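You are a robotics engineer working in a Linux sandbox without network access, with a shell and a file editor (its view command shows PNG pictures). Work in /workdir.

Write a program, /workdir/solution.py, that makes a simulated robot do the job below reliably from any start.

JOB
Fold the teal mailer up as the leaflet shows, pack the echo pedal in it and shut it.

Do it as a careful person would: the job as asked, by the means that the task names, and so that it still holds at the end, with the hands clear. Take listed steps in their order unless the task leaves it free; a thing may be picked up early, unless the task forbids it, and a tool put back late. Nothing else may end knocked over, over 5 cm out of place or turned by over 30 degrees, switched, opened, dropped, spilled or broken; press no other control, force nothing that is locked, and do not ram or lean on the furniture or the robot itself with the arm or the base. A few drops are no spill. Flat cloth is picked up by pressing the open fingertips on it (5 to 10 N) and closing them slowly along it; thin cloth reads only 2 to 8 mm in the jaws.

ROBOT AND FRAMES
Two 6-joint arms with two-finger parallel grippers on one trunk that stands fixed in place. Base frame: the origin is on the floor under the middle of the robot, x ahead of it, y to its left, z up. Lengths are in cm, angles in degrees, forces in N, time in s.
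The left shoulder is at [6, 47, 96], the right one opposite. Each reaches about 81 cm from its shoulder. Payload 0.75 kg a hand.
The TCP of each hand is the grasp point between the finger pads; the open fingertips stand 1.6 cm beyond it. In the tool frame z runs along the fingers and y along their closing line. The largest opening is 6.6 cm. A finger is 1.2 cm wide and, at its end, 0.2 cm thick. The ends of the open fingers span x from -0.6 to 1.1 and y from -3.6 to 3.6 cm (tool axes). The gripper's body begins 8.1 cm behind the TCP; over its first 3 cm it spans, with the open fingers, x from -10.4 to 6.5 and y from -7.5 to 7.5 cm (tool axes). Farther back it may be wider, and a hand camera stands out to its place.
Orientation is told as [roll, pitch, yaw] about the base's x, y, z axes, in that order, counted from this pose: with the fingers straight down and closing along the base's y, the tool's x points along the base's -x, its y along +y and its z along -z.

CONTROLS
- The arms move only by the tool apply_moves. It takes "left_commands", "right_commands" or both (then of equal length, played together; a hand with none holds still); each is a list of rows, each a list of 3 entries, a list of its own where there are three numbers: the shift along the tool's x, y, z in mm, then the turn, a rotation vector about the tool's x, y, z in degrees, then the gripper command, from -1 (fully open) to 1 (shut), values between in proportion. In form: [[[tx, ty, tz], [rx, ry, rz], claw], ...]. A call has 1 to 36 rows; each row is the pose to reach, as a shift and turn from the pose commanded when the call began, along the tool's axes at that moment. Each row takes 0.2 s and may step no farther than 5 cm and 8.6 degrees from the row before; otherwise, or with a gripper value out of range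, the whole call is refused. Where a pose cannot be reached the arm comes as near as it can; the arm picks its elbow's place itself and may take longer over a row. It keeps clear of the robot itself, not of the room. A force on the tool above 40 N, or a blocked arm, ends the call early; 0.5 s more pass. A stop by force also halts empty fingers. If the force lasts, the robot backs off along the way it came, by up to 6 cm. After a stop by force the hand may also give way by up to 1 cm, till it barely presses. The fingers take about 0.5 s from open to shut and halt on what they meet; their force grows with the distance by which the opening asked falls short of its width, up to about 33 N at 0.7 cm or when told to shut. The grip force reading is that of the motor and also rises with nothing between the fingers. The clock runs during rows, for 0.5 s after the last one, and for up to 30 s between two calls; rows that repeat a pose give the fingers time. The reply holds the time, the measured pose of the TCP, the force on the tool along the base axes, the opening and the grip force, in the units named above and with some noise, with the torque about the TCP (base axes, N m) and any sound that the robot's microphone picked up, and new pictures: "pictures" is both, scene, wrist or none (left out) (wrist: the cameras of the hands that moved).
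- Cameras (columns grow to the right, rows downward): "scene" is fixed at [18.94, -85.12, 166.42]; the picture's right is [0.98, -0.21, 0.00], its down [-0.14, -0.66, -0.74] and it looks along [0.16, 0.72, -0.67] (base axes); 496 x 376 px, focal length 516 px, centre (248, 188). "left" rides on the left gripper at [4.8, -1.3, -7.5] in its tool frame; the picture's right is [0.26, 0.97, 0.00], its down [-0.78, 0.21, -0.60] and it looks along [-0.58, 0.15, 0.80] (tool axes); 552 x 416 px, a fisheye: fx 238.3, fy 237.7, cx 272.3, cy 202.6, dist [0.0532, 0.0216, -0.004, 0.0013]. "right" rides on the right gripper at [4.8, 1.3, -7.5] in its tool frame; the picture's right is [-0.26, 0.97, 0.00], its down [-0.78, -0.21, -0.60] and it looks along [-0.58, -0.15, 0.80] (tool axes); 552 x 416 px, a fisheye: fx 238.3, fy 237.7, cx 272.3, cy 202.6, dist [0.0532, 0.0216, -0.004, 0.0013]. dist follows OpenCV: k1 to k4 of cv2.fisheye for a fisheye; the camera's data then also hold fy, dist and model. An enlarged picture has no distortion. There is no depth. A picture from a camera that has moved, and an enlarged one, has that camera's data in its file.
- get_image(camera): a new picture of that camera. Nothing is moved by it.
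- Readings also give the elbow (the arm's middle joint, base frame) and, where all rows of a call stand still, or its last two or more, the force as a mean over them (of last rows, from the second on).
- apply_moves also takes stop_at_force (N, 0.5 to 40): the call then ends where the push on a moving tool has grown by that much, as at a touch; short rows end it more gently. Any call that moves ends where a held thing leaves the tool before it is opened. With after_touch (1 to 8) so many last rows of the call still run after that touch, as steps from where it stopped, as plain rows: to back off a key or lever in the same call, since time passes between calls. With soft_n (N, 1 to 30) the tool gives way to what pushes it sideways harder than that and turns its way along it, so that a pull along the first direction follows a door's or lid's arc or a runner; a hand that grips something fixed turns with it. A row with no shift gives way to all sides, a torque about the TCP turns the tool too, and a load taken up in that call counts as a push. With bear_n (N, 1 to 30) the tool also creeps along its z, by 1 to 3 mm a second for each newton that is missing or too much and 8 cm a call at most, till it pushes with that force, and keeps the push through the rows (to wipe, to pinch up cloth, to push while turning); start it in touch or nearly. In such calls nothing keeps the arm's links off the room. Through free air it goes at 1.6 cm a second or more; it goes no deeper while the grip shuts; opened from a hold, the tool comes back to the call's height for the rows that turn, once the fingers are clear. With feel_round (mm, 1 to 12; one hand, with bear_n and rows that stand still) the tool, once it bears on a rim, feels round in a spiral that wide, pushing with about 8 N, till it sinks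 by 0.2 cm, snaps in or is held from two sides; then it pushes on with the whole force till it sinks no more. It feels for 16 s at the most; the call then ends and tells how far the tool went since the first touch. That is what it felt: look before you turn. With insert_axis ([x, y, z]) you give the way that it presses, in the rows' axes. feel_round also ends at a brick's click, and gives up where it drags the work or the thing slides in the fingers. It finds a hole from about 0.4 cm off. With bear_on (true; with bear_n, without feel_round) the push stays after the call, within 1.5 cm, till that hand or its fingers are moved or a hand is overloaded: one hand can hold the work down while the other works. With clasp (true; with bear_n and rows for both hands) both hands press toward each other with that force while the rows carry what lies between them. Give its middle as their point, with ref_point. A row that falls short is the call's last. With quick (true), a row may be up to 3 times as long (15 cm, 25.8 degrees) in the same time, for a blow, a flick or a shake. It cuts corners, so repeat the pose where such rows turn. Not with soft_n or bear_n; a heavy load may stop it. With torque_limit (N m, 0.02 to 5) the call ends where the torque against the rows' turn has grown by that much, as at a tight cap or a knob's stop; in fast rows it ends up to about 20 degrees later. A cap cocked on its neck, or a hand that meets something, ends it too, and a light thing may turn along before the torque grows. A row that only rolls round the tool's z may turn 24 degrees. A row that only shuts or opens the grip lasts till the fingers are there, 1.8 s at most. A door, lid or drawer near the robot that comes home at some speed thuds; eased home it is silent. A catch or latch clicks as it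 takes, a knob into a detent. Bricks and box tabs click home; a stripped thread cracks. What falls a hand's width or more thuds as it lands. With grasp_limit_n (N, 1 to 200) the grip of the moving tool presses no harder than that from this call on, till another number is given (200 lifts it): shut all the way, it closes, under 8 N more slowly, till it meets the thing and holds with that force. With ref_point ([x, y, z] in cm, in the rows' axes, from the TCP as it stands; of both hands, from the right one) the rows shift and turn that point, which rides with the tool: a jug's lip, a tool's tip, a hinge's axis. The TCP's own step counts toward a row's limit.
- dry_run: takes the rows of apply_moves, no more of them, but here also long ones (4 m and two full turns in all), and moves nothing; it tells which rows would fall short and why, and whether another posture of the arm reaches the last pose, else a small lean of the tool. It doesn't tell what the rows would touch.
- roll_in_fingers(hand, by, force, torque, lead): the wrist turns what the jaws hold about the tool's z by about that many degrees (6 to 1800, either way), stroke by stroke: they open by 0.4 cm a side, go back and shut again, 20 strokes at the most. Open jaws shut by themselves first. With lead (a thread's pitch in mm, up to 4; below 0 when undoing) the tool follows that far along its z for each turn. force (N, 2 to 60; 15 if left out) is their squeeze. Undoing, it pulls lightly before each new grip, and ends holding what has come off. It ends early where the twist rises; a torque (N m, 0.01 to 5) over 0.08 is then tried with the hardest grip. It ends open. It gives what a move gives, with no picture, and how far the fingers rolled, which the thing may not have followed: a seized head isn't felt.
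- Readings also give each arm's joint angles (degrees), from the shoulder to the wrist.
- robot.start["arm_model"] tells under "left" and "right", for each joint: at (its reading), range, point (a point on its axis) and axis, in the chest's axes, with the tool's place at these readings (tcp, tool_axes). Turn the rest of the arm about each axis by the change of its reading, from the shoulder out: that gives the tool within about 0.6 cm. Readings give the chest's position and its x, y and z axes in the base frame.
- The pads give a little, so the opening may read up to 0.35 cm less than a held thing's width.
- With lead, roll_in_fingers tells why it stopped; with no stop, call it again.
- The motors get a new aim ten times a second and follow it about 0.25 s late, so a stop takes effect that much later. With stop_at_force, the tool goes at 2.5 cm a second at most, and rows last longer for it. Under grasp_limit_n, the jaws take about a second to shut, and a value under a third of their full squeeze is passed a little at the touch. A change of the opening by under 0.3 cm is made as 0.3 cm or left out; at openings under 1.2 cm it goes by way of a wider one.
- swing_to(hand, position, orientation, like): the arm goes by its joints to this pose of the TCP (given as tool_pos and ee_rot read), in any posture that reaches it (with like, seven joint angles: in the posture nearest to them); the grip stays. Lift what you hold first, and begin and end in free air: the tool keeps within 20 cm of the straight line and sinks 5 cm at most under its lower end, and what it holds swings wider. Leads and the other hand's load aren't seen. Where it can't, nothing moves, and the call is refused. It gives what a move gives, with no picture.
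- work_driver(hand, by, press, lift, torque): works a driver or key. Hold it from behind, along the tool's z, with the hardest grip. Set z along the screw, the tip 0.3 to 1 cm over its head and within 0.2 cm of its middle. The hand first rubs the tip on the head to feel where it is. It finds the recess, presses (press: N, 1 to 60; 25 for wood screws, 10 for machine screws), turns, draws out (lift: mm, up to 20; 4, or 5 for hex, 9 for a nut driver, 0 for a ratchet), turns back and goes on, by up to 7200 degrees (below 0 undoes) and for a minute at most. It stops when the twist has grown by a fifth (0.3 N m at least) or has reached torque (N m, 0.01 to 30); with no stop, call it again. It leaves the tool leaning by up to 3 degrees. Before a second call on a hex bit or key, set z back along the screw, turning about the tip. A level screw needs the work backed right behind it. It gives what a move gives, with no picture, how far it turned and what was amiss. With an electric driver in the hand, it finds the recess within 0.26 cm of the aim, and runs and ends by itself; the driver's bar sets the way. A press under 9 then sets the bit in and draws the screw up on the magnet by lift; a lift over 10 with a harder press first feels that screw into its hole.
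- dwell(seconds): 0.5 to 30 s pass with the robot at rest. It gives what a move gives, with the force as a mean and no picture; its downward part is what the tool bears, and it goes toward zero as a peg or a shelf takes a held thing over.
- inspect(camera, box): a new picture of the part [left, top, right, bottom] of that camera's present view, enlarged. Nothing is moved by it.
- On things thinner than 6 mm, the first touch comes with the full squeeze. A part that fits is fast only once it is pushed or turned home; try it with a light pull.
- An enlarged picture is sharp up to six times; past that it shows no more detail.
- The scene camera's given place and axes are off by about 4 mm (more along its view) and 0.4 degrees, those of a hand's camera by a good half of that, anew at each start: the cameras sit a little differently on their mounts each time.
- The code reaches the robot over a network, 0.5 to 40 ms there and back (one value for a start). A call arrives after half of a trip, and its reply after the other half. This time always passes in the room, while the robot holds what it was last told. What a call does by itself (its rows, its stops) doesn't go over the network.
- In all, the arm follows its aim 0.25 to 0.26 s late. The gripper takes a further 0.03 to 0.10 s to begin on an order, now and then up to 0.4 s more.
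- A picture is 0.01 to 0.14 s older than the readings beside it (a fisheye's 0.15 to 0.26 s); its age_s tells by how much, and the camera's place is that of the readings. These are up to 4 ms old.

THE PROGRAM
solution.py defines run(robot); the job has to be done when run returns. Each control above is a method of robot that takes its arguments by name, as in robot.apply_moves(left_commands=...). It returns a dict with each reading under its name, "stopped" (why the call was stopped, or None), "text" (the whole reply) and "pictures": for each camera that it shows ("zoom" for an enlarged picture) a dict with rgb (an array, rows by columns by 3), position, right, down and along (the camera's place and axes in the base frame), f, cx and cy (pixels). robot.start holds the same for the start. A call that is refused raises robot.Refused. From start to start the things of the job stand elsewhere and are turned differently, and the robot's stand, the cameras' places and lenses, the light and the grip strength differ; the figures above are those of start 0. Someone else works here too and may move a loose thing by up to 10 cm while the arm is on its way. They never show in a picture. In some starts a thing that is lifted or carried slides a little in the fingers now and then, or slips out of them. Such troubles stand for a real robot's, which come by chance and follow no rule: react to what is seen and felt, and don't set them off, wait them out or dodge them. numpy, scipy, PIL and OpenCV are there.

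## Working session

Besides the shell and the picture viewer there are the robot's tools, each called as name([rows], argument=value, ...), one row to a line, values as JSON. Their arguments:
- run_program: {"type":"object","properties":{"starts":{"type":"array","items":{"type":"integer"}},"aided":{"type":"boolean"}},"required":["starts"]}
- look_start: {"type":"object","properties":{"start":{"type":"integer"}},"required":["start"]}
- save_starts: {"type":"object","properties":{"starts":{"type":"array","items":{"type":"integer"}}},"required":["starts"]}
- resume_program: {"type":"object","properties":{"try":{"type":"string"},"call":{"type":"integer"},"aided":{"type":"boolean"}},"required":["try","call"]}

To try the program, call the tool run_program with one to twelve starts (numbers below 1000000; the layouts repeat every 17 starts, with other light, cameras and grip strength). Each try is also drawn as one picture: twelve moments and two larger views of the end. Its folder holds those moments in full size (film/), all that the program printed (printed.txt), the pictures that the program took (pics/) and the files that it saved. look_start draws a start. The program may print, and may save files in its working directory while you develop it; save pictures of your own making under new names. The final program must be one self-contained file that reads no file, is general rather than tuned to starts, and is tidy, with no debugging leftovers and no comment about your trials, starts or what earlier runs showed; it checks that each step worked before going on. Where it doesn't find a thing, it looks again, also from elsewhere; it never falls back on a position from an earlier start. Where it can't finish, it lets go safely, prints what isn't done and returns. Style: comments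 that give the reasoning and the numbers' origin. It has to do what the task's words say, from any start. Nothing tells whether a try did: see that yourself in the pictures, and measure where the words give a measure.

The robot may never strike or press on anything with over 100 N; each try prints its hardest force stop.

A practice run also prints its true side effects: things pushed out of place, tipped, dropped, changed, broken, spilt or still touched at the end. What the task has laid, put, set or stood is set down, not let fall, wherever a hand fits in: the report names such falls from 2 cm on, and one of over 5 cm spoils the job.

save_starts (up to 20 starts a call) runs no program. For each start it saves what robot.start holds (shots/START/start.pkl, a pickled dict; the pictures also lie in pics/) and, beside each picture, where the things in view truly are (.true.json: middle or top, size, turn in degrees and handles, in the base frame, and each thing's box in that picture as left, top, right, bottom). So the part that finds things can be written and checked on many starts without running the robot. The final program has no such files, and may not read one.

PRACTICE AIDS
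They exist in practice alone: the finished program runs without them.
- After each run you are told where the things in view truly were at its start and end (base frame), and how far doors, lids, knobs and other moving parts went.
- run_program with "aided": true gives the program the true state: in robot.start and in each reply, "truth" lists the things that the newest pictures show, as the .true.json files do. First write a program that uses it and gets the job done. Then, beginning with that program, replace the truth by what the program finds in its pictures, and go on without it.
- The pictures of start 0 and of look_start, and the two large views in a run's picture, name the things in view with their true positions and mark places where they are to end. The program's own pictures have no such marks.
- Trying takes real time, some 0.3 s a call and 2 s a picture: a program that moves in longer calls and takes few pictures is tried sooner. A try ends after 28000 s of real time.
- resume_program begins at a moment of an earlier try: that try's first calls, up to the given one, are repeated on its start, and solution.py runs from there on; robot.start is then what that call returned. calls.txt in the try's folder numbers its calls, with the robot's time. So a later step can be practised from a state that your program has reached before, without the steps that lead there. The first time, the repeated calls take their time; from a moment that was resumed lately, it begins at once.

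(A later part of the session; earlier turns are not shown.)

View /workdir/m2.png

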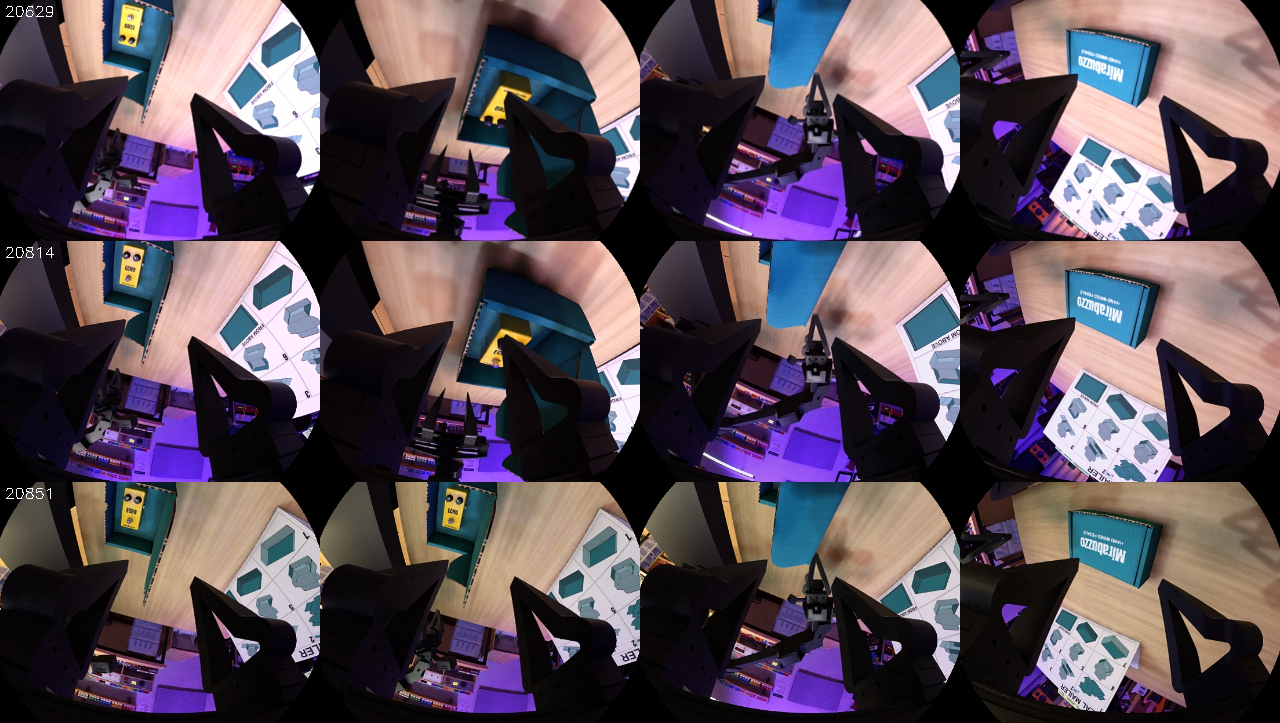

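```bash
cd /workdir && sed -n 820,1230p solution.py
```

```text
    keep = (abs(places[:, :2] - (50, 0)) < (30, 45)).all(1) & (rays[:, 2] < -0.35)
    return pixels[keep], places[keep], distance[keep] / view.lens["f"]


def find_pedal(views, height, known=None):
    """The pedal's place and heading, or None: its body is fitted round the yellow, as far as that reaches all round.

    A partly hidden pedal fits in many ways, so its known place is kept as long as no yellow lies 1 cm beyond that.
    """
    ways = np.array([cos(np.arange(0, 360, 15)), sin(np.arange(0, 360, 15))])
    seen = [yellow_pixels(view, height) for view in views]
    places = np.vstack([places for _, places, _ in seen])
    if not len(places):
        return None
    middle, reaches = np.median(places, 0), []
    for view, (pixels, places, size) in zip(views, seen):
        near = np.linalg.norm(places - middle, axis=1) < 10   # about the pedal's length
        if (size[near] ** 2).sum() > 8:   # under a quarter of its top tells too little of where the rest is
            reaches.append((view, (pixels[near] @ ways).max(0), size[near].mean()))
    if not reaches:
        return None

    def misfit(state):
        points = pedal_points((*state[:2], height), state[2])
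        over = np.concatenate([((view.project(points) @ ways).max(0) - reach) * size for view, reach, size in reaches])
        # The body may well reach beyond the yellow, where something hides it; the yellow can't reach beyond the body.
        return np.where(over > 0, 0.5 * np.tanh(over / 0.5), over)
    if known and misfit((*known[0][:2], known[1])).min() > -1.0:
        return known
    best = min((least_squares(misfit, (*middle[:2], heading), x_scale=(1, 1, 10)) for heading in range(0, 180, 30)),
               key=lambda result: result.cost)
    return np.array([*best.x[:2], height]), best.x[2]


# ----------------------------------------------------------------------------- moves

def lean(hand, out=0.0, back=0.0, roll=0.0):
    """Tool axes in the mailer's frame: rolled about the fingers, then leaned outward and toward the lid."""
    s = SIDE[hand]
    direction = np.array([np.tan(np.radians(back)), s * np.tan(np.radians(out)), 1.0])
    axis = np.cross(UP, direction)
    return rot(unit(axis) * np.degrees(np.arctan(np.linalg.norm(axis)))) @ rot((0, 0, s * roll)) @ DOWN


def drawn_back(pose, distance):
    """The same pose, that much farther back along the fingers."""
    return (pose[0] - distance * pose[1][:, 2], *pose[1:3], NO_PUSH)


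class Moves:
    """What all steps have in common. Points are (u, v, height) in the mailer's frame.

    The places on the card come from the cutting pattern. The leans are the ones that keep the gripper's body, 15 cm
    wide, off the card, the table and the other hand, and leave the arm something to spare (Arm.spare).
    """

    def __init__(self, robot):
        self.robot, self.hands = robot, Hands(robot)
        self.scene_error = np.zeros(6)
        self.mailer = self.pedal = None       # as last seen; the pedal as its place and heading
        self.clicks = collections.Counter()   # heard while each side wall was being rolled

    def views(self, cameras=("left", "right", "scene")):
        return [View(self.robot.get_image(camera=name)["pictures"][name], self.hands.arms.get(name), self.scene_error)
                for name in cameras]

    def confirm(self):
        """A last look before the hands go down: someone may have moved the mailer while they were on their way.

        Two looks at a mailer that lies still agree to 0.3 cm, and over half of its edges fit even from this close.
        """
        mailer, found, sought = fit(self.views(), self.mailer, freedom(self.mailer), (8, 5, 3))
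        if np.linalg.norm(mailer.place - self.mailer.place) > 0.6 or found.sum() < 0.35 * sought.sum():
            raise Interrupted("the mailer is not where it was")

    def pose(self, hand, point, axes, opening=0.0, finger=0, push=NO_PUSH):
        """A path's entry, from the mailer's frame. finger: the outer (1) or inner (-1) fingertip goes to the point."""
        axes = self.mailer.axes @ axes
        tip = self.mailer.world(point) - finger * SIDE[hand] * opening / 2 * axes[:, 1]
        return tip, axes, opening, self.mailer.axes @ push

    def on(self, name, angle, flat):
        """Where a point of the flat panel is, in the mailer's frame, once its crease is at that angle."""
        return self.mailer.local(self.mailer.folded({name: angle}).point(name, flat))

    def fingertip(self, hand, finger):
        """Where the outer (1) or inner (-1) fingertip has got to."""
        tip, axes = self.hands[hand].pose()
        return self.mailer.local(tip + finger * SIDE[hand] * self.hands[hand].width / 2 * axes[:, 1])

    def go(self, hand, path, **options):
        self.hands.play({hand: path}, **options)

    def wait(self, seconds):
        self.hands.take(self.robot.dwell(seconds=seconds))

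    def travel(self, goals, **options):
        """Through free air: the fingertips go straight, and the wrist turns as its joints would, within their ranges."""
        paths = {}
        for hand, (tip, axes, opening, _) in goals.items():
            arm = self.hands[hand]
            if not arm.sure:
                self.hands.swing(hand, *arm.goal[:2])
            a, b = arm.solve(*arm.goal[:2])[0], arm.solve(tip, axes)[0]
            paths[hand] = [(arm.goal[0] + f * (tip - arm.goal[0]), arm.chain(a + f * (b - a))[1],
                            arm.goal[2] + f * (opening - arm.goal[2]), NO_PUSH) for f in np.linspace(0, 1, 5)[1:]]
        self.hands.play(paths, speed=20, turn_speed=40, **options)

    def park(self, *hands):
        """Beside the mailer and above all that stands of it there: from here a hand can go straight to any step."""
        self.travel({hand: self.pose(hand, (0, SIDE[hand] * 24, 16), lean(hand, 35, 0, -20), MAX_OPEN)
                     for hand in hands})

    def back_off(self, hand, distance):
        self.go(hand, [drawn_back(self.hands[hand].goal, distance)])

    def way_off(self, hand, distance):
        """A path off the card, straight up first: a fingertip that leaves sideways takes the card along."""
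        tip, axes, opening = self.hands[hand].goal
        lifted = tip + UP, axes, opening, NO_PUSH
        return [(tip, axes, opening, NO_PUSH), lifted, drawn_back(lifted, distance)]

    def holds_card(self, hand):
        """The pads give, so the card reads as about 0.2 cm between shut jaws; empty ones read 0."""
        return self.hands[hand].width > 0.08

    def check_grip(self, *hands):
        if not all(map(self.holds_card, hands)):
            raise Interrupted("there is no card between the fingers")

    def hold(self, hand, point, axes):
        """Pin the card to the table with the outer fingertip, by 14 N: about twice the joints' friction."""
        def at(height, push=0.0):
            return self.pose(hand, (*point, height), axes, 1.2, 1, -push * UP)
        self.travel({hand: drawn_back(at(1.3), 6)})
        self.confirm()
        self.go(hand, [at(1.3)])
        self.go(hand, [at(CARD), at(CARD, 14)], speed=4, rest=0)

    def on_front(self, hand, opening=0.0, out=0.0, lift=0.0, press=0.0, v=4.5):
        """The hand's pose as it holds the upright front wall by its faces, halfway up, or out cm short of that."""
        axes = lean(hand, 25, 0, -90)
        point = np.array([-5.9 + 0.1 * lift, SIDE[hand] * v, 2.4 + lift]) - out * axes[:, 2]
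        return self.pose(hand, point, axes, opening, push=-press * UP)

    def drag(self, place, heading):
        """Slide the mailer over the table under the fingertips of both hands: pads grip card better than wood does."""
        first = self.mailer
        last = Mailer([*place, first.place[2]], heading, first.angles)

        def pressing(hand, mailer, height, u, v, back):
            axes = rot((0, 0, mailer.heading / 2)) @ lean(hand, 28, back)
            return mailer.world((u, SIDE[hand] * v, height)), axes, 0.0, NO_PUSH

        def ease(hand, way):
            # The robot's platform overhangs the table up to x = 18, and the hand's body needs 6 cm more.
            poses = [pressing(hand, mailer, height, *way)[:2] for mailer in (first, last) for height in (0, 9)]
            return min(0.8, *(min(self.hands[hand].spare(*pose), (pose[0][0] - 24) / 4) for pose in poses))
        # Where a hand may press (u, v) and how it leans: on a side wall or, while they lie flat, on back ear or lid.
        ways = [(0.0, v, back) for v in (13.5, 19.0) for back in (0, 10, -10, -20)]
        if first.angles["back"] < 15:
            ways = [(8.6, 12.0, 10)] + ways + [(17.0, v, back) for v in (7.5, 11.0) for back in (10, -10)]
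        best = {hand: max(ways, key=lambda way: ease(hand, way)) for hand in HANDS}

        def both(mailer, height):
            return {hand: pressing(hand, mailer, height, *best[hand]) for hand in HANDS}
        self.travel(both(first, 9.0))
        self.confirm()
        self.hands.play({hand: [pose] for hand, pose in both(first, 1.5).items()})
        before = both(first, CARD)
        self.hands.play({hand: [(*pose[:3], -4 * UP)] for hand, pose in before.items()}, speed=4, rest=0)
        paths = {hand: [] for hand in HANDS}
        for f in np.linspace(0, 1, 7)[1:]:
            self.mailer = Mailer(first.place + f * (last.place - first.place),
                                 first.heading + f * (last.heading - first.heading), first.angles)
            now = both(self.mailer, CARD)
            for hand in HANDS:   # the push along the way makes up for the table's friction
                paths[hand].append((*now[hand][:3], 4 * unit(now[hand][0] - before[hand][0]) - 4 * UP))
            before = now
        self.hands.play(paths, speed=5)
        self.hands.play({hand: self.way_off(hand, 6) for hand in HANDS})
        self.park(*HANDS)

    def pull(self, place, heading):
        """Once a side wall stands there is nothing flat to press on: slide the box by its front wall instead."""
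        def both(opening, out=0.0):
            return {hand: self.on_front(hand, opening, out, lift=1.0, v=5.8) for hand in HANDS}

        def play(*poses, **options):
            self.hands.play({hand: [pose[hand] for pose in poses] for hand in HANDS}, **options)
        self.travel(both(4.0, 5.0))
        self.confirm()
        play(both(4.0), both(0.0), both(0.0), speed=8)
        self.check_grip(*HANDS)
        self.mailer = Mailer([*place, self.mailer.place[2]], heading, self.mailer.angles)
        play(both(0.0), speed=5, turn_speed=15)
        play(both(3.0), both(3.0, 5.0))


class TraySteps(Moves):
    """Steps 2 to 5 of the leaflet: walls, ears and side walls.

    As measured on this card, a crease that is held at an angle for a few seconds springs back to 0.63 * (angle - 7).
    So what is to stand upright by itself is bent to about 150 degrees.
    """

    def prise(self, hand, name, edge, axes):
        """Lift a flat panel by its cut edge. No fingertip gets under flat card, but one that pushes on the edge takes
        it up its arc by friction. From 50 degrees it springs back to a gap that a finger fits in."""
        edge, inward = np.array([*edge, 0.0]), np.cross(PANELS[name].axis, UP)

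        def at(point):
            return self.pose(hand, point, axes, MAX_OPEN, 1)
        self.travel({hand: at(edge - 1.2 * inward + 5 * UP)})
        self.go(hand, [at(edge - 1.2 * inward + 1.2 * UP)])
        # The edge is thinner than the arm is exact, so the table's height is felt just outside it. The leaning
        # fingertip touches with its corner, 0.3 cm early, and the 0.4 cm that are left make a light push.
        self.go(hand, [at(edge - 1.2 * inward - 0.1 * UP)], speed=2)
        low = (self.fingertip(hand, 1)[2] - 0.2) * UP
        # The path lies about 1 cm inside the edge, which at the arm's stiffness makes a push of some 15 N.
        self.go(hand, [at(edge - 1.0 * inward + low), at(edge + 0.8 * inward + low)], speed=3)
        self.go(hand, [at(self.on(name, a, edge + 1.1 * inward) + low) for a in np.linspace(0, 50, 7)[1:]], speed=4)
        self.go(hand, [at(self.on(name, 50, edge - 1.5 * inward)), at(edge - 2.0 * inward + 3 * UP)], speed=8)

    def on_ear(self, hand, wall, angles, opening=0.0):
        """The hand's pose as it holds an ear by its faces, with the wall and the ear at these angles. The fingers come
        in slantwise over the ear's free corner, which keeps the hand off the table all the way round."""
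        name, s, t, slant = f"{hand} {wall} ear", SIDE[hand], TOWARD_LID[wall], 37
        turn, shift = self.mailer.folded({wall: angles[0], name: angles[1]}).frames()[name]
        z, x = np.array([-t * sin(slant), -s * cos(slant), 0]), np.array([t * cos(slant), -s * sin(slant), 0])
        tip = shift + turn @ (t * 9.0, s * 12.4, CARD / 2)
        return tip, turn @ np.column_stack([x, np.cross(z, x), z]), opening, NO_PUSH

    def raise_wall(self, wall, hand="left"):
        """A wall's long crease is too stiff to be prised up by friction, an ear's short one is not. So an ear is
        prised up, taken between the fingers, and used as the handle that turns the wall."""
        other, s, t, ear = OTHER[hand], SIDE[hand], TOWARD_LID[wall], f"{hand} {wall} ear"
        self.park(hand)
        self.hold(other, (t * 8.3, -s * 4.5), lean(other, 20, 8))   # in line with the push, or the blank would turn
        axes = self.on_ear(hand, wall, (0, 45))[1]
        upper = axes[:, 1] * np.sign(axes[2, 1])

        def under(v, z, opening=MAX_OPEN):
            """The pose with the lower fingertip there."""
            lower = self.mailer.world((t * (9.0 + 0.15 * (v - 12)), s * v, z))
            return lower + opening / 2 * upper, axes, opening, NO_PUSH

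        def turned(a):
            """The ear is let down as the wall rises, so that the hand stays out beside the blank."""
            return self.on_ear(hand, wall, (a, np.interp(a, (0, 30, 90, 150), (45, 32, 0, -24))))
        if self.mailer.angles[ear] < 15:
            self.prise(hand, ear, (t * 8.3, s * 15.0), lean(hand, 28))
            self.back_off(hand, 4)
        # The lower finger goes in under the ear's edge and lifts it before it slides on: pushed straight in, it jams.
        self.travel({hand: under(16.5, 5)})
        self.go(hand, [under(16, 0.8)], speed=8)
        self.go(hand, [under(13.8, 0.8), under(13.3, 1.9), under(12.5, 2.8), under(11.6, 2.1, 4.0)]
                + [self.on_ear(hand, wall, (0, 45), opening) for opening in (1, 0, 0)], speed=5)
        self.check_grip(hand)
        self.go(other, self.way_off(other, 8))
        self.park(other)
        self.go(hand, [turned(a) for a in np.linspace(10, 150, 11)], speed=6)
        self.wait(6)
        self.go(hand, [turned(a) for a in (135, 120, 105, 90)], speed=6)
        self.mailer = self.mailer.folded({wall: 84})   # the ears meet the base a little short of 150
        loose = self.on_ear(hand, wall, (90, 0), 3.0)
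        self.go(hand, [loose, drawn_back(loose, 8)])
        self.park(hand)

    def fold_ear(self, hand, wall):
        """Shut fingers sweep the ear round its upright crease, while the other hand pins the far side wall."""
        name, s, other = f"{hand} {wall} ear", SIDE[hand], OTHER[hand]

        def at(a):
            # A front ear is reached from above; a back ear from the side, since the lid stands over it.
            if wall == "back":
                axes, point = lean(hand, 56, -np.interp(a, (60, 150), (0, 28))), (8.4, s * 13.6, -0.5)
            else:
                axes, point = lean(hand, 15, -10, 90), (-8.6, s * 13.5, -1.1)
            return self.pose(hand, self.on(name, a, point), axes)
        # The stroke begins well behind the ear, whose angle is uncertain where it is seen edge-on.
        behind = self.mailer.angles[name] - (18 if wall == "back" else 25)
        self.park(hand)
        self.hold(other, (0.0, -s * 13.5), lean(other, 30))
        self.travel({hand: drawn_back(at(behind), 7)})
        self.go(hand, [at(behind)], speed=8)
        self.go(hand, [at(a) for a in np.linspace(behind, 154, 13)[1:]], speed=5)
        self.wait(4)
        self.go(hand, [at(a) for a in np.linspace(154, 70, 6)[1:]], speed=6)
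        self.back_off(hand, 9)
        self.mailer = self.mailer.folded({name: 88})
        self.park(hand)
        self.go(other, self.way_off(other, 8))

    def raise_side(self, hand):
        """The side wall's three creases would buckle under a push on its edge. So the other hand tips the mailer up by
        3 cm, a finger goes in under the wall, and with the mailer set down again it bends the wall up to the ears."""
        other, s, u = OTHER[hand], SIDE[hand], -3.0

        def low(v, z):
            return self.pose(hand, (u, s * v, z), lean(hand, 45), MAX_OPEN, 1)

        def behind(a):
            point = self.on(hand + " outer", a, (u, s * 19.0, -0.1))
            return self.pose(hand, point, lean(hand, np.interp(a, (20, 75), (45, 30))), MAX_OPEN, 1)
        self.travel({hand: low(24.5, 8)})
        self.hands.play({hand: [low(23.5, 0.8), low(20.0, 0.8)], other: [self.on_front(other, lift=3.0)] * 2}, speed=8)
        self.check_grip(other)
        self.hands.play({hand: [behind(12), behind(20)], other: [self.on_front(other), self.on_front(other, press=10)]},
                        speed=4)
        self.go(hand, [behind(a) for a in np.linspace(30, 84, 6)], speed=6)
        self.wait(2)
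        self.go(hand, [behind(60), behind(40), low(22, 9)], speed=8)

    def straighten_back(self, hand):
        """Push the lid forward past upright, and with it the back wall, whose ear would else stand in the way."""
        def at(u, v):
            return self.pose(hand, (u, SIDE[hand] * v, 12.5), lean(hand, 60))
        self.travel({hand: at(3, 21)})
        self.go(hand, [at(15, 19), at(15, 10)], speed=12)
        self.go(hand, [at(5, 10)], speed=6)
        self.go(hand, [at(9, 10), at(9, 19)], speed=8)

    def roll_side(self, hand):
        """Roll the half-raised side wall over the ears in one stroke, and slide its tabs into their slots."""
        s, u = SIDE[hand], -2.2

        def at(v, z, out, opening):
            """The pose with the outer fingertip at this v and height, with this lean and opening."""
            return self.pose(hand, (u, s * v, z), lean(hand, out, np.interp(out, (8, 30), (-13, 0))), opening, 1)

        def astride(z, opening, out=0.0, press=0.0):
            return self.pose(hand, (u, s * 9.5, z), lean(hand, out, -13), opening, push=-press * UP)
        self.travel({hand: at(23, 10, 45, 2)})
        self.go(hand, [at(22, 2, 55, 2)], speed=12)
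        # The outer finger brings the outer wall up against the ears (v = 10) and stays there. The inner finger goes on
        # over the wall's top as the hand rights itself, and takes the inner wall round and down with it.
        stroke = [(17, 1.7, 55, 2), (14.0, 2.0, 55, 3.2), (12.3, 3.4, 55, 4.5), (10.5, 4.2, 55, 5.3),
                  (10.2, 4.3, 45, 5.3), (10.1, 4.3, 30, 5.0), (10.1, 4.3, 15, 4.7), (10.1, 4.2, 3, 4.5)]
        self.go(hand, [at(*step) for step in stroke], speed=5)
        self.go(hand, [at(10.1, 3.0, 2, 3.9), at(10.1, 2.3, 1, 3.4), at(10.1, 0.8, 0, 3.2)], speed=4)
        # The tabs scrape on the base and would jam short of the slots, so the fingers rise as they close.
        self.go(hand, [at(10.1, 0.8, -3, 2.4), astride(1.2, 1.6, -4), astride(1.8, 0.7, -4), astride(2.0, 0.7, -4)],
                speed=3)
        # Pinched to its finished thickness, the wall has its tabs over the slots and is pushed down into them.
        self.go(hand, [astride(1.6, 0.7), astride(1.2, 0.7, 0, 14)], speed=1.5, rest=3)
        self.go(hand, [astride(1.0, 1.3, 0, 3), astride(1.0, 2.5), astride(7.5, 2.5)])

    def seat_side(self, hand):
        """Press on the wall's top, 5.8 cm high, so that the tabs go all the way home. The push tells most just at the
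        top's inner edge (v = 9.0). The arm is less exact than that, so it is given there and a little short of it."""
        def top(v, z, press=0.0):
            return self.pose(hand, (-1.5, SIDE[hand] * v, z), lean(hand, 0, -15), push=-press * UP)
        for v in (9.25, 9.0):
            self.travel({hand: top(v, 8)})
            self.go(hand, [top(v, 6.3), top(v, 5.8, 15)], speed=4, rest=3)
            self.go(hand, [top(v, 6.0), top(v, 10)])

    def fold_side(self, hand):
        """The other hand holds the front wall upright throughout, so that its ear stops the side wall at 90 degrees."""
        other = OTHER[hand]
        self.park(hand)
        self.travel({other: self.on_front(other, 4.0, 7.0)})
        self.confirm()
        self.go(other, [self.on_front(other, 4.0), self.on_front(other), self.on_front(other)], speed=8)
        self.check_grip(other)
        if self.mailer.angles[hand + " outer"] < 25:   # from there on a finger fits under it
            self.raise_side(hand)
        else:
            self.go(other, [self.on_front(other, press=10)], speed=4)
        # Once a side is locked the back wall stays where it is pushed, and if too far in, its wing would be in the way.
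        if self.mailer.angles["back"] < (76 if self.mailer.rolled(other) else 81):
            self.straighten_back(hand)
        heard = self.hands.clicks
        try:
            self.roll_side(hand)
            self.seat_side(hand)
        finally:
            self.clicks[hand] += self.hands.clicks - heard
        self.go(other, [self.on_front(other, 3.0), self.on_front(other, 3.0, 8.0)])
        self.mailer = self.mailer.folded({f"{hand} {part}": 90 for part in SIDE_WALL})


class PedalSteps(Moves):
    """Finding, carrying and packing the pedal. The fingertips hold it 1.2 cm above its underside."""

    def hand_for(self, place):
        """The hand on that side of the box; what lies in line with the box is left to the right one."""
        return "left" if self.mailer.local(place)[1] > 9 else "right"

    def look_down(self, hand, place):
        """Bring the hand's camera over a spot of the table, and look for the pedal."""
        way = unit((*(place - self.hands[hand].shoulder)[:2], 0))
        axes = rot((0, 0, np.degrees(np.arctan2(way[1], way[0])))) @ lean(hand, 0, -22)
        self.travel({hand: (place - 10 * way + 17 * UP, axes, MAX_OPEN, NO_PUSH)}, rest=2)
        return find_pedal(self.views((hand, "scene")), place[2])

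    def seek_pedal(self):
        """Look where the pedal was last seen, then over the rest of the table. Returns the hand that is to take it."""
        spots = [self.mailer.place * UP + (x, y, 0) for y in (-22, 22) for x in (55, 38)] + [self.mailer.place]
        for place in ([self.pedal[0]] if self.pedal else []) + spots:
            self.park(*HANDS)
            if pedal := self.look_down(self.hand_for(place), place):
                self.pedal = pedal
                return self.hand_for(pedal[0])
        raise GiveUp("find the pedal")

    def pedal_grasp(self, hand):
        """The hand's axes on the pedal, and with it in the box, that leave the arm most to spare in both places.
        A tilt along the closing line makes the pads sit askew, so it is used only where the reach asks for it."""
        arm, (place, heading), options = self.hands[hand], self.pedal, []
```

```bash
cd /workdir && sed -n 1230,1601p solution.py; python3 -m pyflakes solution.py 2>&1 | head; cmp solution.py runs/050_start20851/solution.py && echo "same as the tried one"
```

```text
        arm, (place, heading), options = self.hands[hand], self.pedal, []
        for turn, roll, tilt, out in itertools.product((0, 180), (-90, 90), range(-30, 31, 5), (15, 22, 30, 38)):
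            axes, in_box = rot((0, 0, heading + turn)) @ lean(hand, out, tilt, roll), lean(hand, out, -4, roll)
            spare = min(arm.spare(place + 1.3 * UP, axes), arm.spare(place + 7 * UP, axes),
                        arm.spare(self.mailer.world((-1, 0, 2)), self.mailer.axes @ in_box))
            options.append((min(spare, 1.0) - 0.02 * abs(tilt) - 0.004 * out, axes, in_box))
        return max(options, key=lambda option: option[0])[1:]

    def holds_pedal(self, hand):
        """With the jacks on its sides it reads as 4.4 cm between shut jaws; taken by its body alone, as 3 at least."""
        return 2.5 < self.hands[hand].width < 5.5 and self.hands[hand].command[2] == 0

    def take_pedal(self, hand):
        """Take it across its middle, clear of knobs and footswitch. Returns the hand's axes for the box.

        The hand goes down only when the last look, from 8 cm off, finds the pedal where the hand was heading for:
        within the 1.2 cm that the open jaws leave on either side.
        """
        for _ in range(TRIES):
            (place, heading), (axes, in_box) = self.pedal, self.pedal_grasp(hand)
            self.travel({hand: drawn_back((place + 1.2 * UP, axes, MAX_OPEN), 8)}, rest=2)
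            self.pedal = find_pedal(self.views((hand,)), place[2])
            if self.pedal is None:
                break
            turn = wrap(self.pedal[1] - heading, 180)
            if np.linalg.norm(self.pedal[0] - place) < 1.2 and abs(turn) < 10:
                axes = rot((0, 0, turn)) @ axes
                # In a tilted hand the lower fingertip has to stay off the table.
                tip = self.pedal[0] + max(1.2, 0.5 + MAX_OPEN / 2 * abs(axes[2, 1])) * UP
                self.go(hand, [(tip, axes, MAX_OPEN, NO_PUSH)], speed=8)
                self.go(hand, [(tip, axes, 0.0, NO_PUSH)] * 2)
                if self.holds_pedal(hand):
                    return in_box
                self.go(hand, [(tip, axes, MAX_OPEN, NO_PUSH)])
                break
        raise Interrupted("the pedal is not where it was")

    def carry(self, hand, path, **options):
        self.go(hand, path, carrying=True, **options)
        if not self.holds_pedal(hand):
            raise Interrupted("the pedal slipped out")

    def lift_pedal(self, hand):
        """Only as high as needed, so that it would not fall far: over the walls, or just off the table."""
        tip, axes, _ = self.hands[hand].goal
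        u, v, _ = self.mailer.local(tip)
        self.carry(hand, [(tip + (7.8 if abs(u) < 12 and abs(v) < 16 else 2.3) * UP, axes, 0.0, NO_PUSH)], speed=6)

    def set_pedal_down(self, hand, place, axes):
        """Lower it till the ground bears it, and open only a little: in the box there is not much room."""
        tip = place + 1.2 * UP
        self.carry(hand, [(tip + UP, axes, 0.0, NO_PUSH)], speed=8)
        self.carry(hand, [(tip, axes, 0.0, -4 * UP)], speed=3)
        loose = tip, axes, 5.0, NO_PUSH
        self.go(hand, [loose, loose, drawn_back(loose, 6.5)], speed=8)

    def pedal_in_the_way(self):
        """Whether the pedal lies where the flat lid is slid or the hands' bodies sweep low beside the mailer. With the
        mailer at the steps' spots, that is up to these x for these distances from the robot's middle."""
        x, y, _ = pedal_points(*self.pedal).T
        return (x < np.select([abs(y) > 36, abs(y) > 17, abs(y) > 12], [0, 46.5, 52], 61)).any()

    def put_pedal_aside(self, hand):
        """Set the pedal that the hand holds down out of that way, but well within its reach."""
        tip, axes, _ = self.hands[hand].goal
        place = self.mailer.place * UP + (55, 29 * SIDE[hand], 0)
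        self.carry(hand, [(np.array([*place[:2], tip[2]]), axes, 0.0, NO_PUSH)])
        self.set_pedal_down(hand, place, axes)
        self.pedal = place, self.pedal[1]

    def clear_the_way(self):
        hand = self.seek_pedal()
        if self.pedal_in_the_way():
            self.take_pedal(hand)
            self.lift_pedal(hand)
            self.put_pedal_aside(hand)

    def pack(self):
        """Lay the pedal lengthwise in the middle of the box, a little forward so that the hand clears the lid."""
        hand = self.seek_pedal()
        axes = self.take_pedal(hand)

        def at(u, v, z):
            return self.pose(hand, (u, SIDE[hand] * v, z), axes)
        self.lift_pedal(hand)
        u, v, z = self.mailer.local(self.hands[hand].goal[0])
        if z < 5:
            # Low till beside the box, and round the upright lid if the pedal lay behind that.
            if u > 0 and abs(v) < 16:
                self.travel({hand: at(u, 24, z)}, carrying=True)
            self.travel({hand: at(-2.5, 22, z)}, carrying=True)
            self.carry(hand, [at(-2.5, 17, 9)])   # its underside 2 cm above the walls
        self.carry(hand, [at(-2.5, 2, 9), at(-0.6, 0, 7.5)])
        self.set_pedal_down(hand, *at(-0.6, 0, CARD)[:2])
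        self.go(hand, [self.pose(hand, (-4, SIDE[hand] * 5, 12), axes, 5.0)], speed=8)


class LidSteps(Moves):
    """Steps 6 and 7 of the leaflet: wings, tuck flap and lid. The lid stands upright when they begin."""

    def on_flap(self, hand, angle, opening=0.0):
        """The hand's pose as it holds the tuck flap by its faces, with the flap at that angle. The fingers come in
        slantwise from the hand's own side, the right one's more so, since the box lies farther from its shoulder."""
        s, slant = SIDE[hand], 21 if hand == "left" else 40
        turn, shift = self.mailer.folded({"flap": angle}).frames()["flap"]
        z, x = np.array([-cos(slant), -s * sin(slant), 0]), np.array([-sin(slant), s * cos(slant), 0])
        tip = shift + turn @ (25.8, s * 3.0, CARD / 2)
        return tip, turn @ np.column_stack([x, np.cross(z, x), z]), opening, NO_PUSH

    def hold_flap(self, hand):
        angle = self.mailer.angles["flap"]
        self.travel({hand: drawn_back(self.on_flap(hand, angle, 5.0), 6)})
        self.confirm()
        self.go(hand, [self.on_flap(hand, angle, opening) for opening in (5.0, 0, 0)], speed=8)
        self.check_grip(hand)

    def let_flap_go(self, hand):
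        loose = self.on_flap(hand, self.mailer.angles["flap"], 3.0)
        self.go(hand, [self.on_flap(hand, self.mailer.angles["flap"]), loose, drawn_back(loose, 6)], speed=8)

    def fold_wing(self, hand):
        """A wing is swept round like a back ear, while the other hand steadies the lid by its flap. It has to rest
        square to drop inside the side wall; the lid gives a little, so the stroke goes to 160 degrees."""
        name, s = hand + " wing", SIDE[hand]

        def at(a):
            axes = lean(hand, 56, -np.interp(a, (60, 150), (0, 35)))
            return self.pose(hand, self.on(name, a, (18.0, s * 12.4, -0.4)), axes)
        behind = self.mailer.angles[name] - 18
        self.hold_flap(OTHER[hand])
        self.park(hand)
        self.travel({hand: drawn_back(at(behind), 7)})
        self.go(hand, [at(behind)], speed=8)
        self.go(hand, [at(a) for a in np.linspace(behind, 160, 13)[1:]], speed=5)
        self.wait(4)
        self.go(hand, [at(a) for a in np.linspace(160, 75, 6)[1:]], speed=6)
        self.back_off(hand, 7)
        self.let_flap_go(OTHER[hand])
        self.mailer = self.mailer.folded({name: 89})

    def fold_flap(self, hand="left"):
        """The flap is not overbent to rest square: its spring against the front wall is what keeps the lid shut."""
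        self.park(OTHER[hand])
        self.hold_flap(hand)
        self.go(hand, [self.on_flap(hand, a) for a in np.linspace(self.mailer.angles["flap"], 102, 9)], speed=6)
        self.wait(3)
        self.go(hand, [self.on_flap(hand, a) for a in (90, 75)], speed=6)
        self.mailer = self.mailer.folded({"flap": 58})
        self.let_flap_go(hand)

    def on_corner(self, hand, lid, flap, down=3.5, slant=-5.0, push=NO_PUSH):
        """The hand's pose with one fingertip on the lid and the other that far down the flap, at these angles.
        Their distance sets the flap's angle, and the hand's place the lid's."""
        s = SIDE[hand]
        box = self.mailer.folded({"back": 90, "lid": lid, "flap": flap})
        a = box.point("lid", (np.interp(flap, (60, 110), (20.5, 19.0)), -s * 4.0, 0))
        b = box.point("flap", (22.9 + down, -s * 4.0, 0))
        y, outward = s * unit(a - b), np.cross(box.axes[:, 1], unit(b - a))
        z = -cos(slant) * outward - sin(slant) * s * box.axes[:, 1]
        tip = (a + b) / 2 + 0.5 * abs(sin(slant)) * outward   # a slanted fingertip touches with its corner
        return tip, np.column_stack([np.cross(y, z), y, z]), np.linalg.norm(b - a), box.axes @ push

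    def on_back(self, hand, v=4.5, gap=0.0, height=0.0):
        """The hand's pose with both fingertips against the outside of the back wall."""
        s, out, slant = SIDE[hand], 50, 24
        y = np.array([0, cos(out), -s * sin(out)])
        z = -np.array([sin(slant), s * cos(slant) * sin(out), cos(slant) * cos(out)])
        return self.pose(hand, (6.15 + gap, s * v, 3.0 + height), np.column_stack([np.cross(y, z), y, z]), 4.5)

    def shut(self, hand="left"):
        """One hand brings the lid down and tucks the flap in; the other one keeps the light box from sliding back."""
        other, angles = OTHER[hand], self.mailer.angles
        lid, flap = min(angles["lid"] + angles["back"] - 90, 50), angles["flap"]
        way_in = [self.on_back(other, 15, 2, 5), self.on_back(other, 8.5, 1.5, 1), self.on_back(other, gap=1)]

        def above(a, bent, height=0.0):
            """Only the fingertip on the flap touches here. It pushes straight down, so the box stays where it is."""
            tip, axes, opening, push = self.on_corner(hand, max(a, 45), bent, slant=np.interp(a, (0, 50), (30, -5)))
            now, later = (self.mailer.folded({"back": 90, "lid": b, "flap": bent}).point("flap", (26.4, 0, 0))
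                          for b in (a, max(a, 45)))
            return tip + now - later + height * UP, axes, opening, push
        self.park(*HANDS)
        self.travel({other: way_in[0], hand: above(lid, flap, 3.0)})
        self.confirm()
        self.go(other, way_in[1:])
        self.go(other, [self.on_back(other)], speed=3)
        # The box will lie against that hand, so its place is taken from where the fingertips have got to: less the
        # wall's 5.9 cm from the middle, the card's thickness and the fingertip's own.
        shift = min(self.fingertip(other, 1)[0], self.fingertip(other, -1)[0]) - 6.4
        self.mailer = Mailer(self.mailer.world((shift, 0, 0)), self.mailer.heading, angles)
        self.go(hand, [above(lid, flap, 1.0)], speed=8)
        self.go(hand, [above(a, 72) for a in np.linspace(lid, 50, 7)], speed=4)
        # With the flap bent to 120 degrees, its edge passes inside the front wall's top as the lid goes from 50 to 75.
        # The push makes up for the flap's spring.
        tuck = np.array([3.0, 0, 0])
        self.go(hand, [self.on_corner(hand, 50, a, push=tuck) for a in np.linspace(80, 120, 5)], speed=4)
        self.go(hand, [self.on_corner(hand, *step, push=tuck)
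                       for step in ((57, 120), (64, 120, 3.3), (70, 116, 2.7), (75, 112, 2.2))], speed=2)
        # Now the front wall holds the flap. The finger swings away from it, and the other one presses the lid home.
        self.go(hand, [self.on_corner(hand, *step, 2.2) for step in ((77, 90), (79, 70), (81, 45), (83, 20))], speed=3)
        self.go(hand, [self.on_corner(hand, 88, 0), self.on_corner(hand, 91, -10),
                       self.on_corner(hand, 91, -10, push=-5 * UP)], speed=2)
        self.go(other, way_in[::-1])
        self.wait(2)
        self.go(hand, self.way_off(hand, 7), speed=6)
        self.mailer = self.mailer.folded({"back": 91, "lid": 90, "flap": 89})


# ----------------------------------------------------------------------------- the job

TABLE = 74.0   # a usual table's height, as a first guess; the calibration measures it
# The left hand's poses for the calibration (x, y, height over the table; lean), which the right one mirrors. Every
# joint takes widely different angles in them, and the table before the robot stays in view.
CALIBRATION = [((30, 18, 22), (0, 0, -20)), ((34, 16, 14), (25, -8, 30)), ((32, 14, 14), (30, 15, -50)),
               ((38, 16, 14), (-5, 10, -90)), ((30, 16, 12), (-5, -25, -60)), ((36, 18, 14), (40, -10, -10)),
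               ((34, 18, 18), (0, 10, 20))]
# Where the mailer has to lie (x, y, heading) for both arms to reach all of a step's poses with something to spare, and
# for the hands to stay off the robot's platform. The poses allow for it to be 2.2 cm and 6 degrees off.
FOR_BACK_WALL, FOR_FRONT_WALL, FOR_FRONT_EARS, FOR_THE_REST = (31.5, 5, 0), (42, 5, -16), (42, 7, -3), (35, 2, -1)
# The hands' places (u, v, height) for a look at the mailer, and for further looks from elsewhere.
LOOKOUTS = [(-5, 13, 19), (-5, 13, 19), (-3, 9, 24), (0, 18, 22)]


class Job(TraySteps, PedalSteps, LidSteps):
    def __init__(self, robot):
        super().__init__(robot)
        self.tries, self.packed = collections.Counter(), False

    def calibrate(self):
        """Find the flat blank and, with it as a gauge, the errors of the joints' readings and of the cameras. These
        put a fingertip off by more than the card is thick, but they stay the same throughout the job."""
        for hand in HANDS:
            self.hands.swing(hand, np.array([30, SIDE[hand] * 22, TABLE + 24]), lean(hand, 0, 0, -20))
        for _ in range(TRIES):
            views = []
            for (x, y, z), angles in CALIBRATION:
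                # The rest lets the arms settle and the pictures, a quarter of a second old, catch up with them.
                self.hands.play({hand: [(np.array([x, SIDE[hand] * y, TABLE + z]), lean(hand, *angles), MAX_OPEN,
                                         NO_PUSH)] for hand in HANDS}, rest=2)
                views += self.views(HANDS) if views else self.views()
            if blank := find_blank(views[:3], TABLE) or find_blank(views, TABLE):
                # The search begins as wide as 6 degrees of error can make it, and narrows as the errors shrink.
                spread = np.array([2, 2, 1, 5] + [0] * len(CREASES))
                self.mailer, found, sought = fit(views, blank, spread, (40, 30, 20, 12, 8, 5, 4, 4), calibrate=True)
                for arm in self.hands.arms.values():
                    arm.goal = arm.pose() + (MAX_OPEN,)
                # Each view shows some 300 edge points. If the blank was moved meanwhile, they don't all agree.
                if found.sum() > 1000 and (found > 0.55 * sought - 20).all():
                    self.pedal = find_pedal(views[-4:], self.mailer.place[2]) or find_pedal(views, self.mailer.place[2])
                    return
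        raise GiveUp("find the mailer")

    def look(self, before):
        """See what the last step has done. A mailer that is seen badly or far from where it was gets another look."""
        for u, v, z in LOOKOUTS:
            # The hands follow the mailer only as far as they reach with ease.
            frame = Mailer(np.clip(self.mailer.place, (28, -8, -np.inf), (45, 12, np.inf)),
                           np.clip(self.mailer.heading, -25, 25))
            self.travel({hand: (frame.world((u, SIDE[hand] * v, z)), frame.axes @ lean(hand, 33, -3, -10), MAX_OPEN,
                                NO_PUSH) for hand in HANDS}, rest=2)
            views, expected = self.views(), self.mailer
            mailer, share = estimate(views, expected, before, self.clicked())
            if share > 0.45:   # of a right model's edges 0.6 to 0.9 fit; shadows and the pedal take the rest
                self.mailer = mailer
                if np.linalg.norm(mailer.place - expected.place) < 4:
                    break
        else:
            raise GiveUp("make the mailer out")
        if mailer.lid_up() or not self.packed:   # a lowered lid hides the pedal
            self.pedal = find_pedal(views, mailer.place[2], self.pedal) or self.pedal
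            self.packed = bool(self.pedal) and (abs(mailer.local(pedal_points(*self.pedal))[:, :2]) < (6.5, 10)).all()

    def clicked(self):
        """The sides whose two tabs were both heard to go home."""
        return [hand for hand in HANDS if self.clicks[hand] >= 2]

    def locked(self, hand):
        """A side wall whose tabs stand on the base looks finished too, so the sound has to bear the pictures out."""
        return self.mailer.rolled(hand) and hand in self.clicked()

    def next_step(self):
        """The first thing that is still to do: its name, where the mailer has to lie for it, and how it is done.

        The limits are the least angles from which the following steps take a panel along to 90 degrees.
        """
        angles = self.mailer.angles
        if self.packed and not self.mailer.lid_up():
            # A lowered lid is in the way of all other steps and of a hold on the box, so it is shut where that lies.
            return None if self.mailer.lid_down() else ("shut the lid", None, self.shut)
        for wall, spot in (("back", FOR_BACK_WALL), ("front", FOR_FRONT_WALL)):
            if angles[wall] < 55:
                return f"raise the {wall} wall", spot, lambda: self.raise_wall(wall)
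        for (wall, spot), hand in itertools.product((("front", FOR_FRONT_EARS), ("back", FOR_THE_REST)), HANDS):
            if angles[f"{hand} {wall} ear"] < 75 and not self.mailer.rolled(hand):
                return f"fold the {hand} {wall} ear", spot, lambda: self.fold_ear(hand, wall)
        for hand in HANDS:
            name = f"roll the {hand} side wall"
            # A wall that stays rolled but silent after three goes is left as it is; the report tells of it.
            if not (self.locked(hand) or self.mailer.rolled(hand) and self.tries[name] >= 3):
                return name, FOR_THE_REST, lambda: self.fold_side(hand)
        if not self.packed:
            return "pack the pedal", FOR_THE_REST, self.pack
        for hand in HANDS:
            if angles[hand + " wing"] < 80:
                return f"fold the {hand} wing", FOR_THE_REST, lambda: self.fold_wing(hand)
        if angles["flap"] < 40:
            return "fold the tuck flap", FOR_THE_REST, self.fold_flap
        return "shut the lid", FOR_THE_REST, self.shut

    def get_clear(self):
        """Set down or let go of whatever the hands hold, and draw them back."""
        for hand in HANDS:
            if self.holds_pedal(hand):
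                self.lift_pedal(hand)
                self.put_pedal_aside(hand)
        # The jaws open only a little, so that they don't push on what stands beside them.
        self.hands.play({hand: [(*arm.goal[:2], np.clip(arm.width + 0.7, 2.5, MAX_OPEN), NO_PUSH)]
                         for hand, arm in self.hands.arms.items()})
        self.hands.play({hand: self.way_off(hand, 8) for hand in HANDS}, speed=6)

    def lies_at(self, x, y, heading):
        return np.hypot(*(self.mailer.place[:2] - (x, y))) <= 2.2 and abs(self.mailer.heading - heading) <= 6

    def attempt(self, name, action):
        """Do a step and look at the outcome. Where it is broken off, the hands get clear first."""
        before = self.mailer
        for step in [action] + [self.get_clear] * TRIES:
            try:
                step()
                return self.look(before)
            except (Interrupted, self.robot.Refused) as why:
                print(f"Interrupted while trying to {name}: {why}")
        raise GiveUp("get the hands clear")

    def work(self):
        self.calibrate()
        while step := self.next_step():
            name, spot, action = step
            if not self.packed and name != "pack the pedal" and self.pedal and self.pedal_in_the_way():
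                name, action = "move the pedal out of the way", self.clear_the_way
            elif spot and not self.lies_at(*spot):
                move = self.pull if any(map(self.mailer.rolled, HANDS)) else self.drag
                name, action = "move the mailer to " + name, lambda: move(spot[:2], spot[2])
            if self.tries[name] == TRIES:
                raise GiveUp(name)
            if self.tries[name]:
                print(f"Trying again to {name}.")
            self.tries[name] += 1
            self.attempt(name, action)

    def undone(self):
        """The parts of the job that the last look and the sounds don't show as done."""
        seen = self.mailer
        done = {"locking the side walls": seen and all(map(self.locked, HANDS)),
                "packing the pedal": self.packed,
                "shutting the lid with its flap and wings inside":
                    seen and seen.lid_down() and min(seen.angles[n] for n in ("flap", "left wing", "right wing")) > 60}
        return [part for part in done if not done[part]]


def run(robot):
    job = Job(robot)
    try:
        job.work()
    except (GiveUp, Interrupted, robot.Refused) as why:
        print(f"Could not {why}." if isinstance(why, GiveUp) else f"Could not go on: {why}")
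        try:
            job.get_clear()
        except (Interrupted, robot.Refused) as why:
            print(f"Could not draw the hands back all the way: {why}")
    undone = job.undone()
    print("Not done: " + "; ".join(undone) + "." if undone else "The pedal is packed and the mailer is shut.")
python3.13: No module named pyflakes
same as the tried one
```

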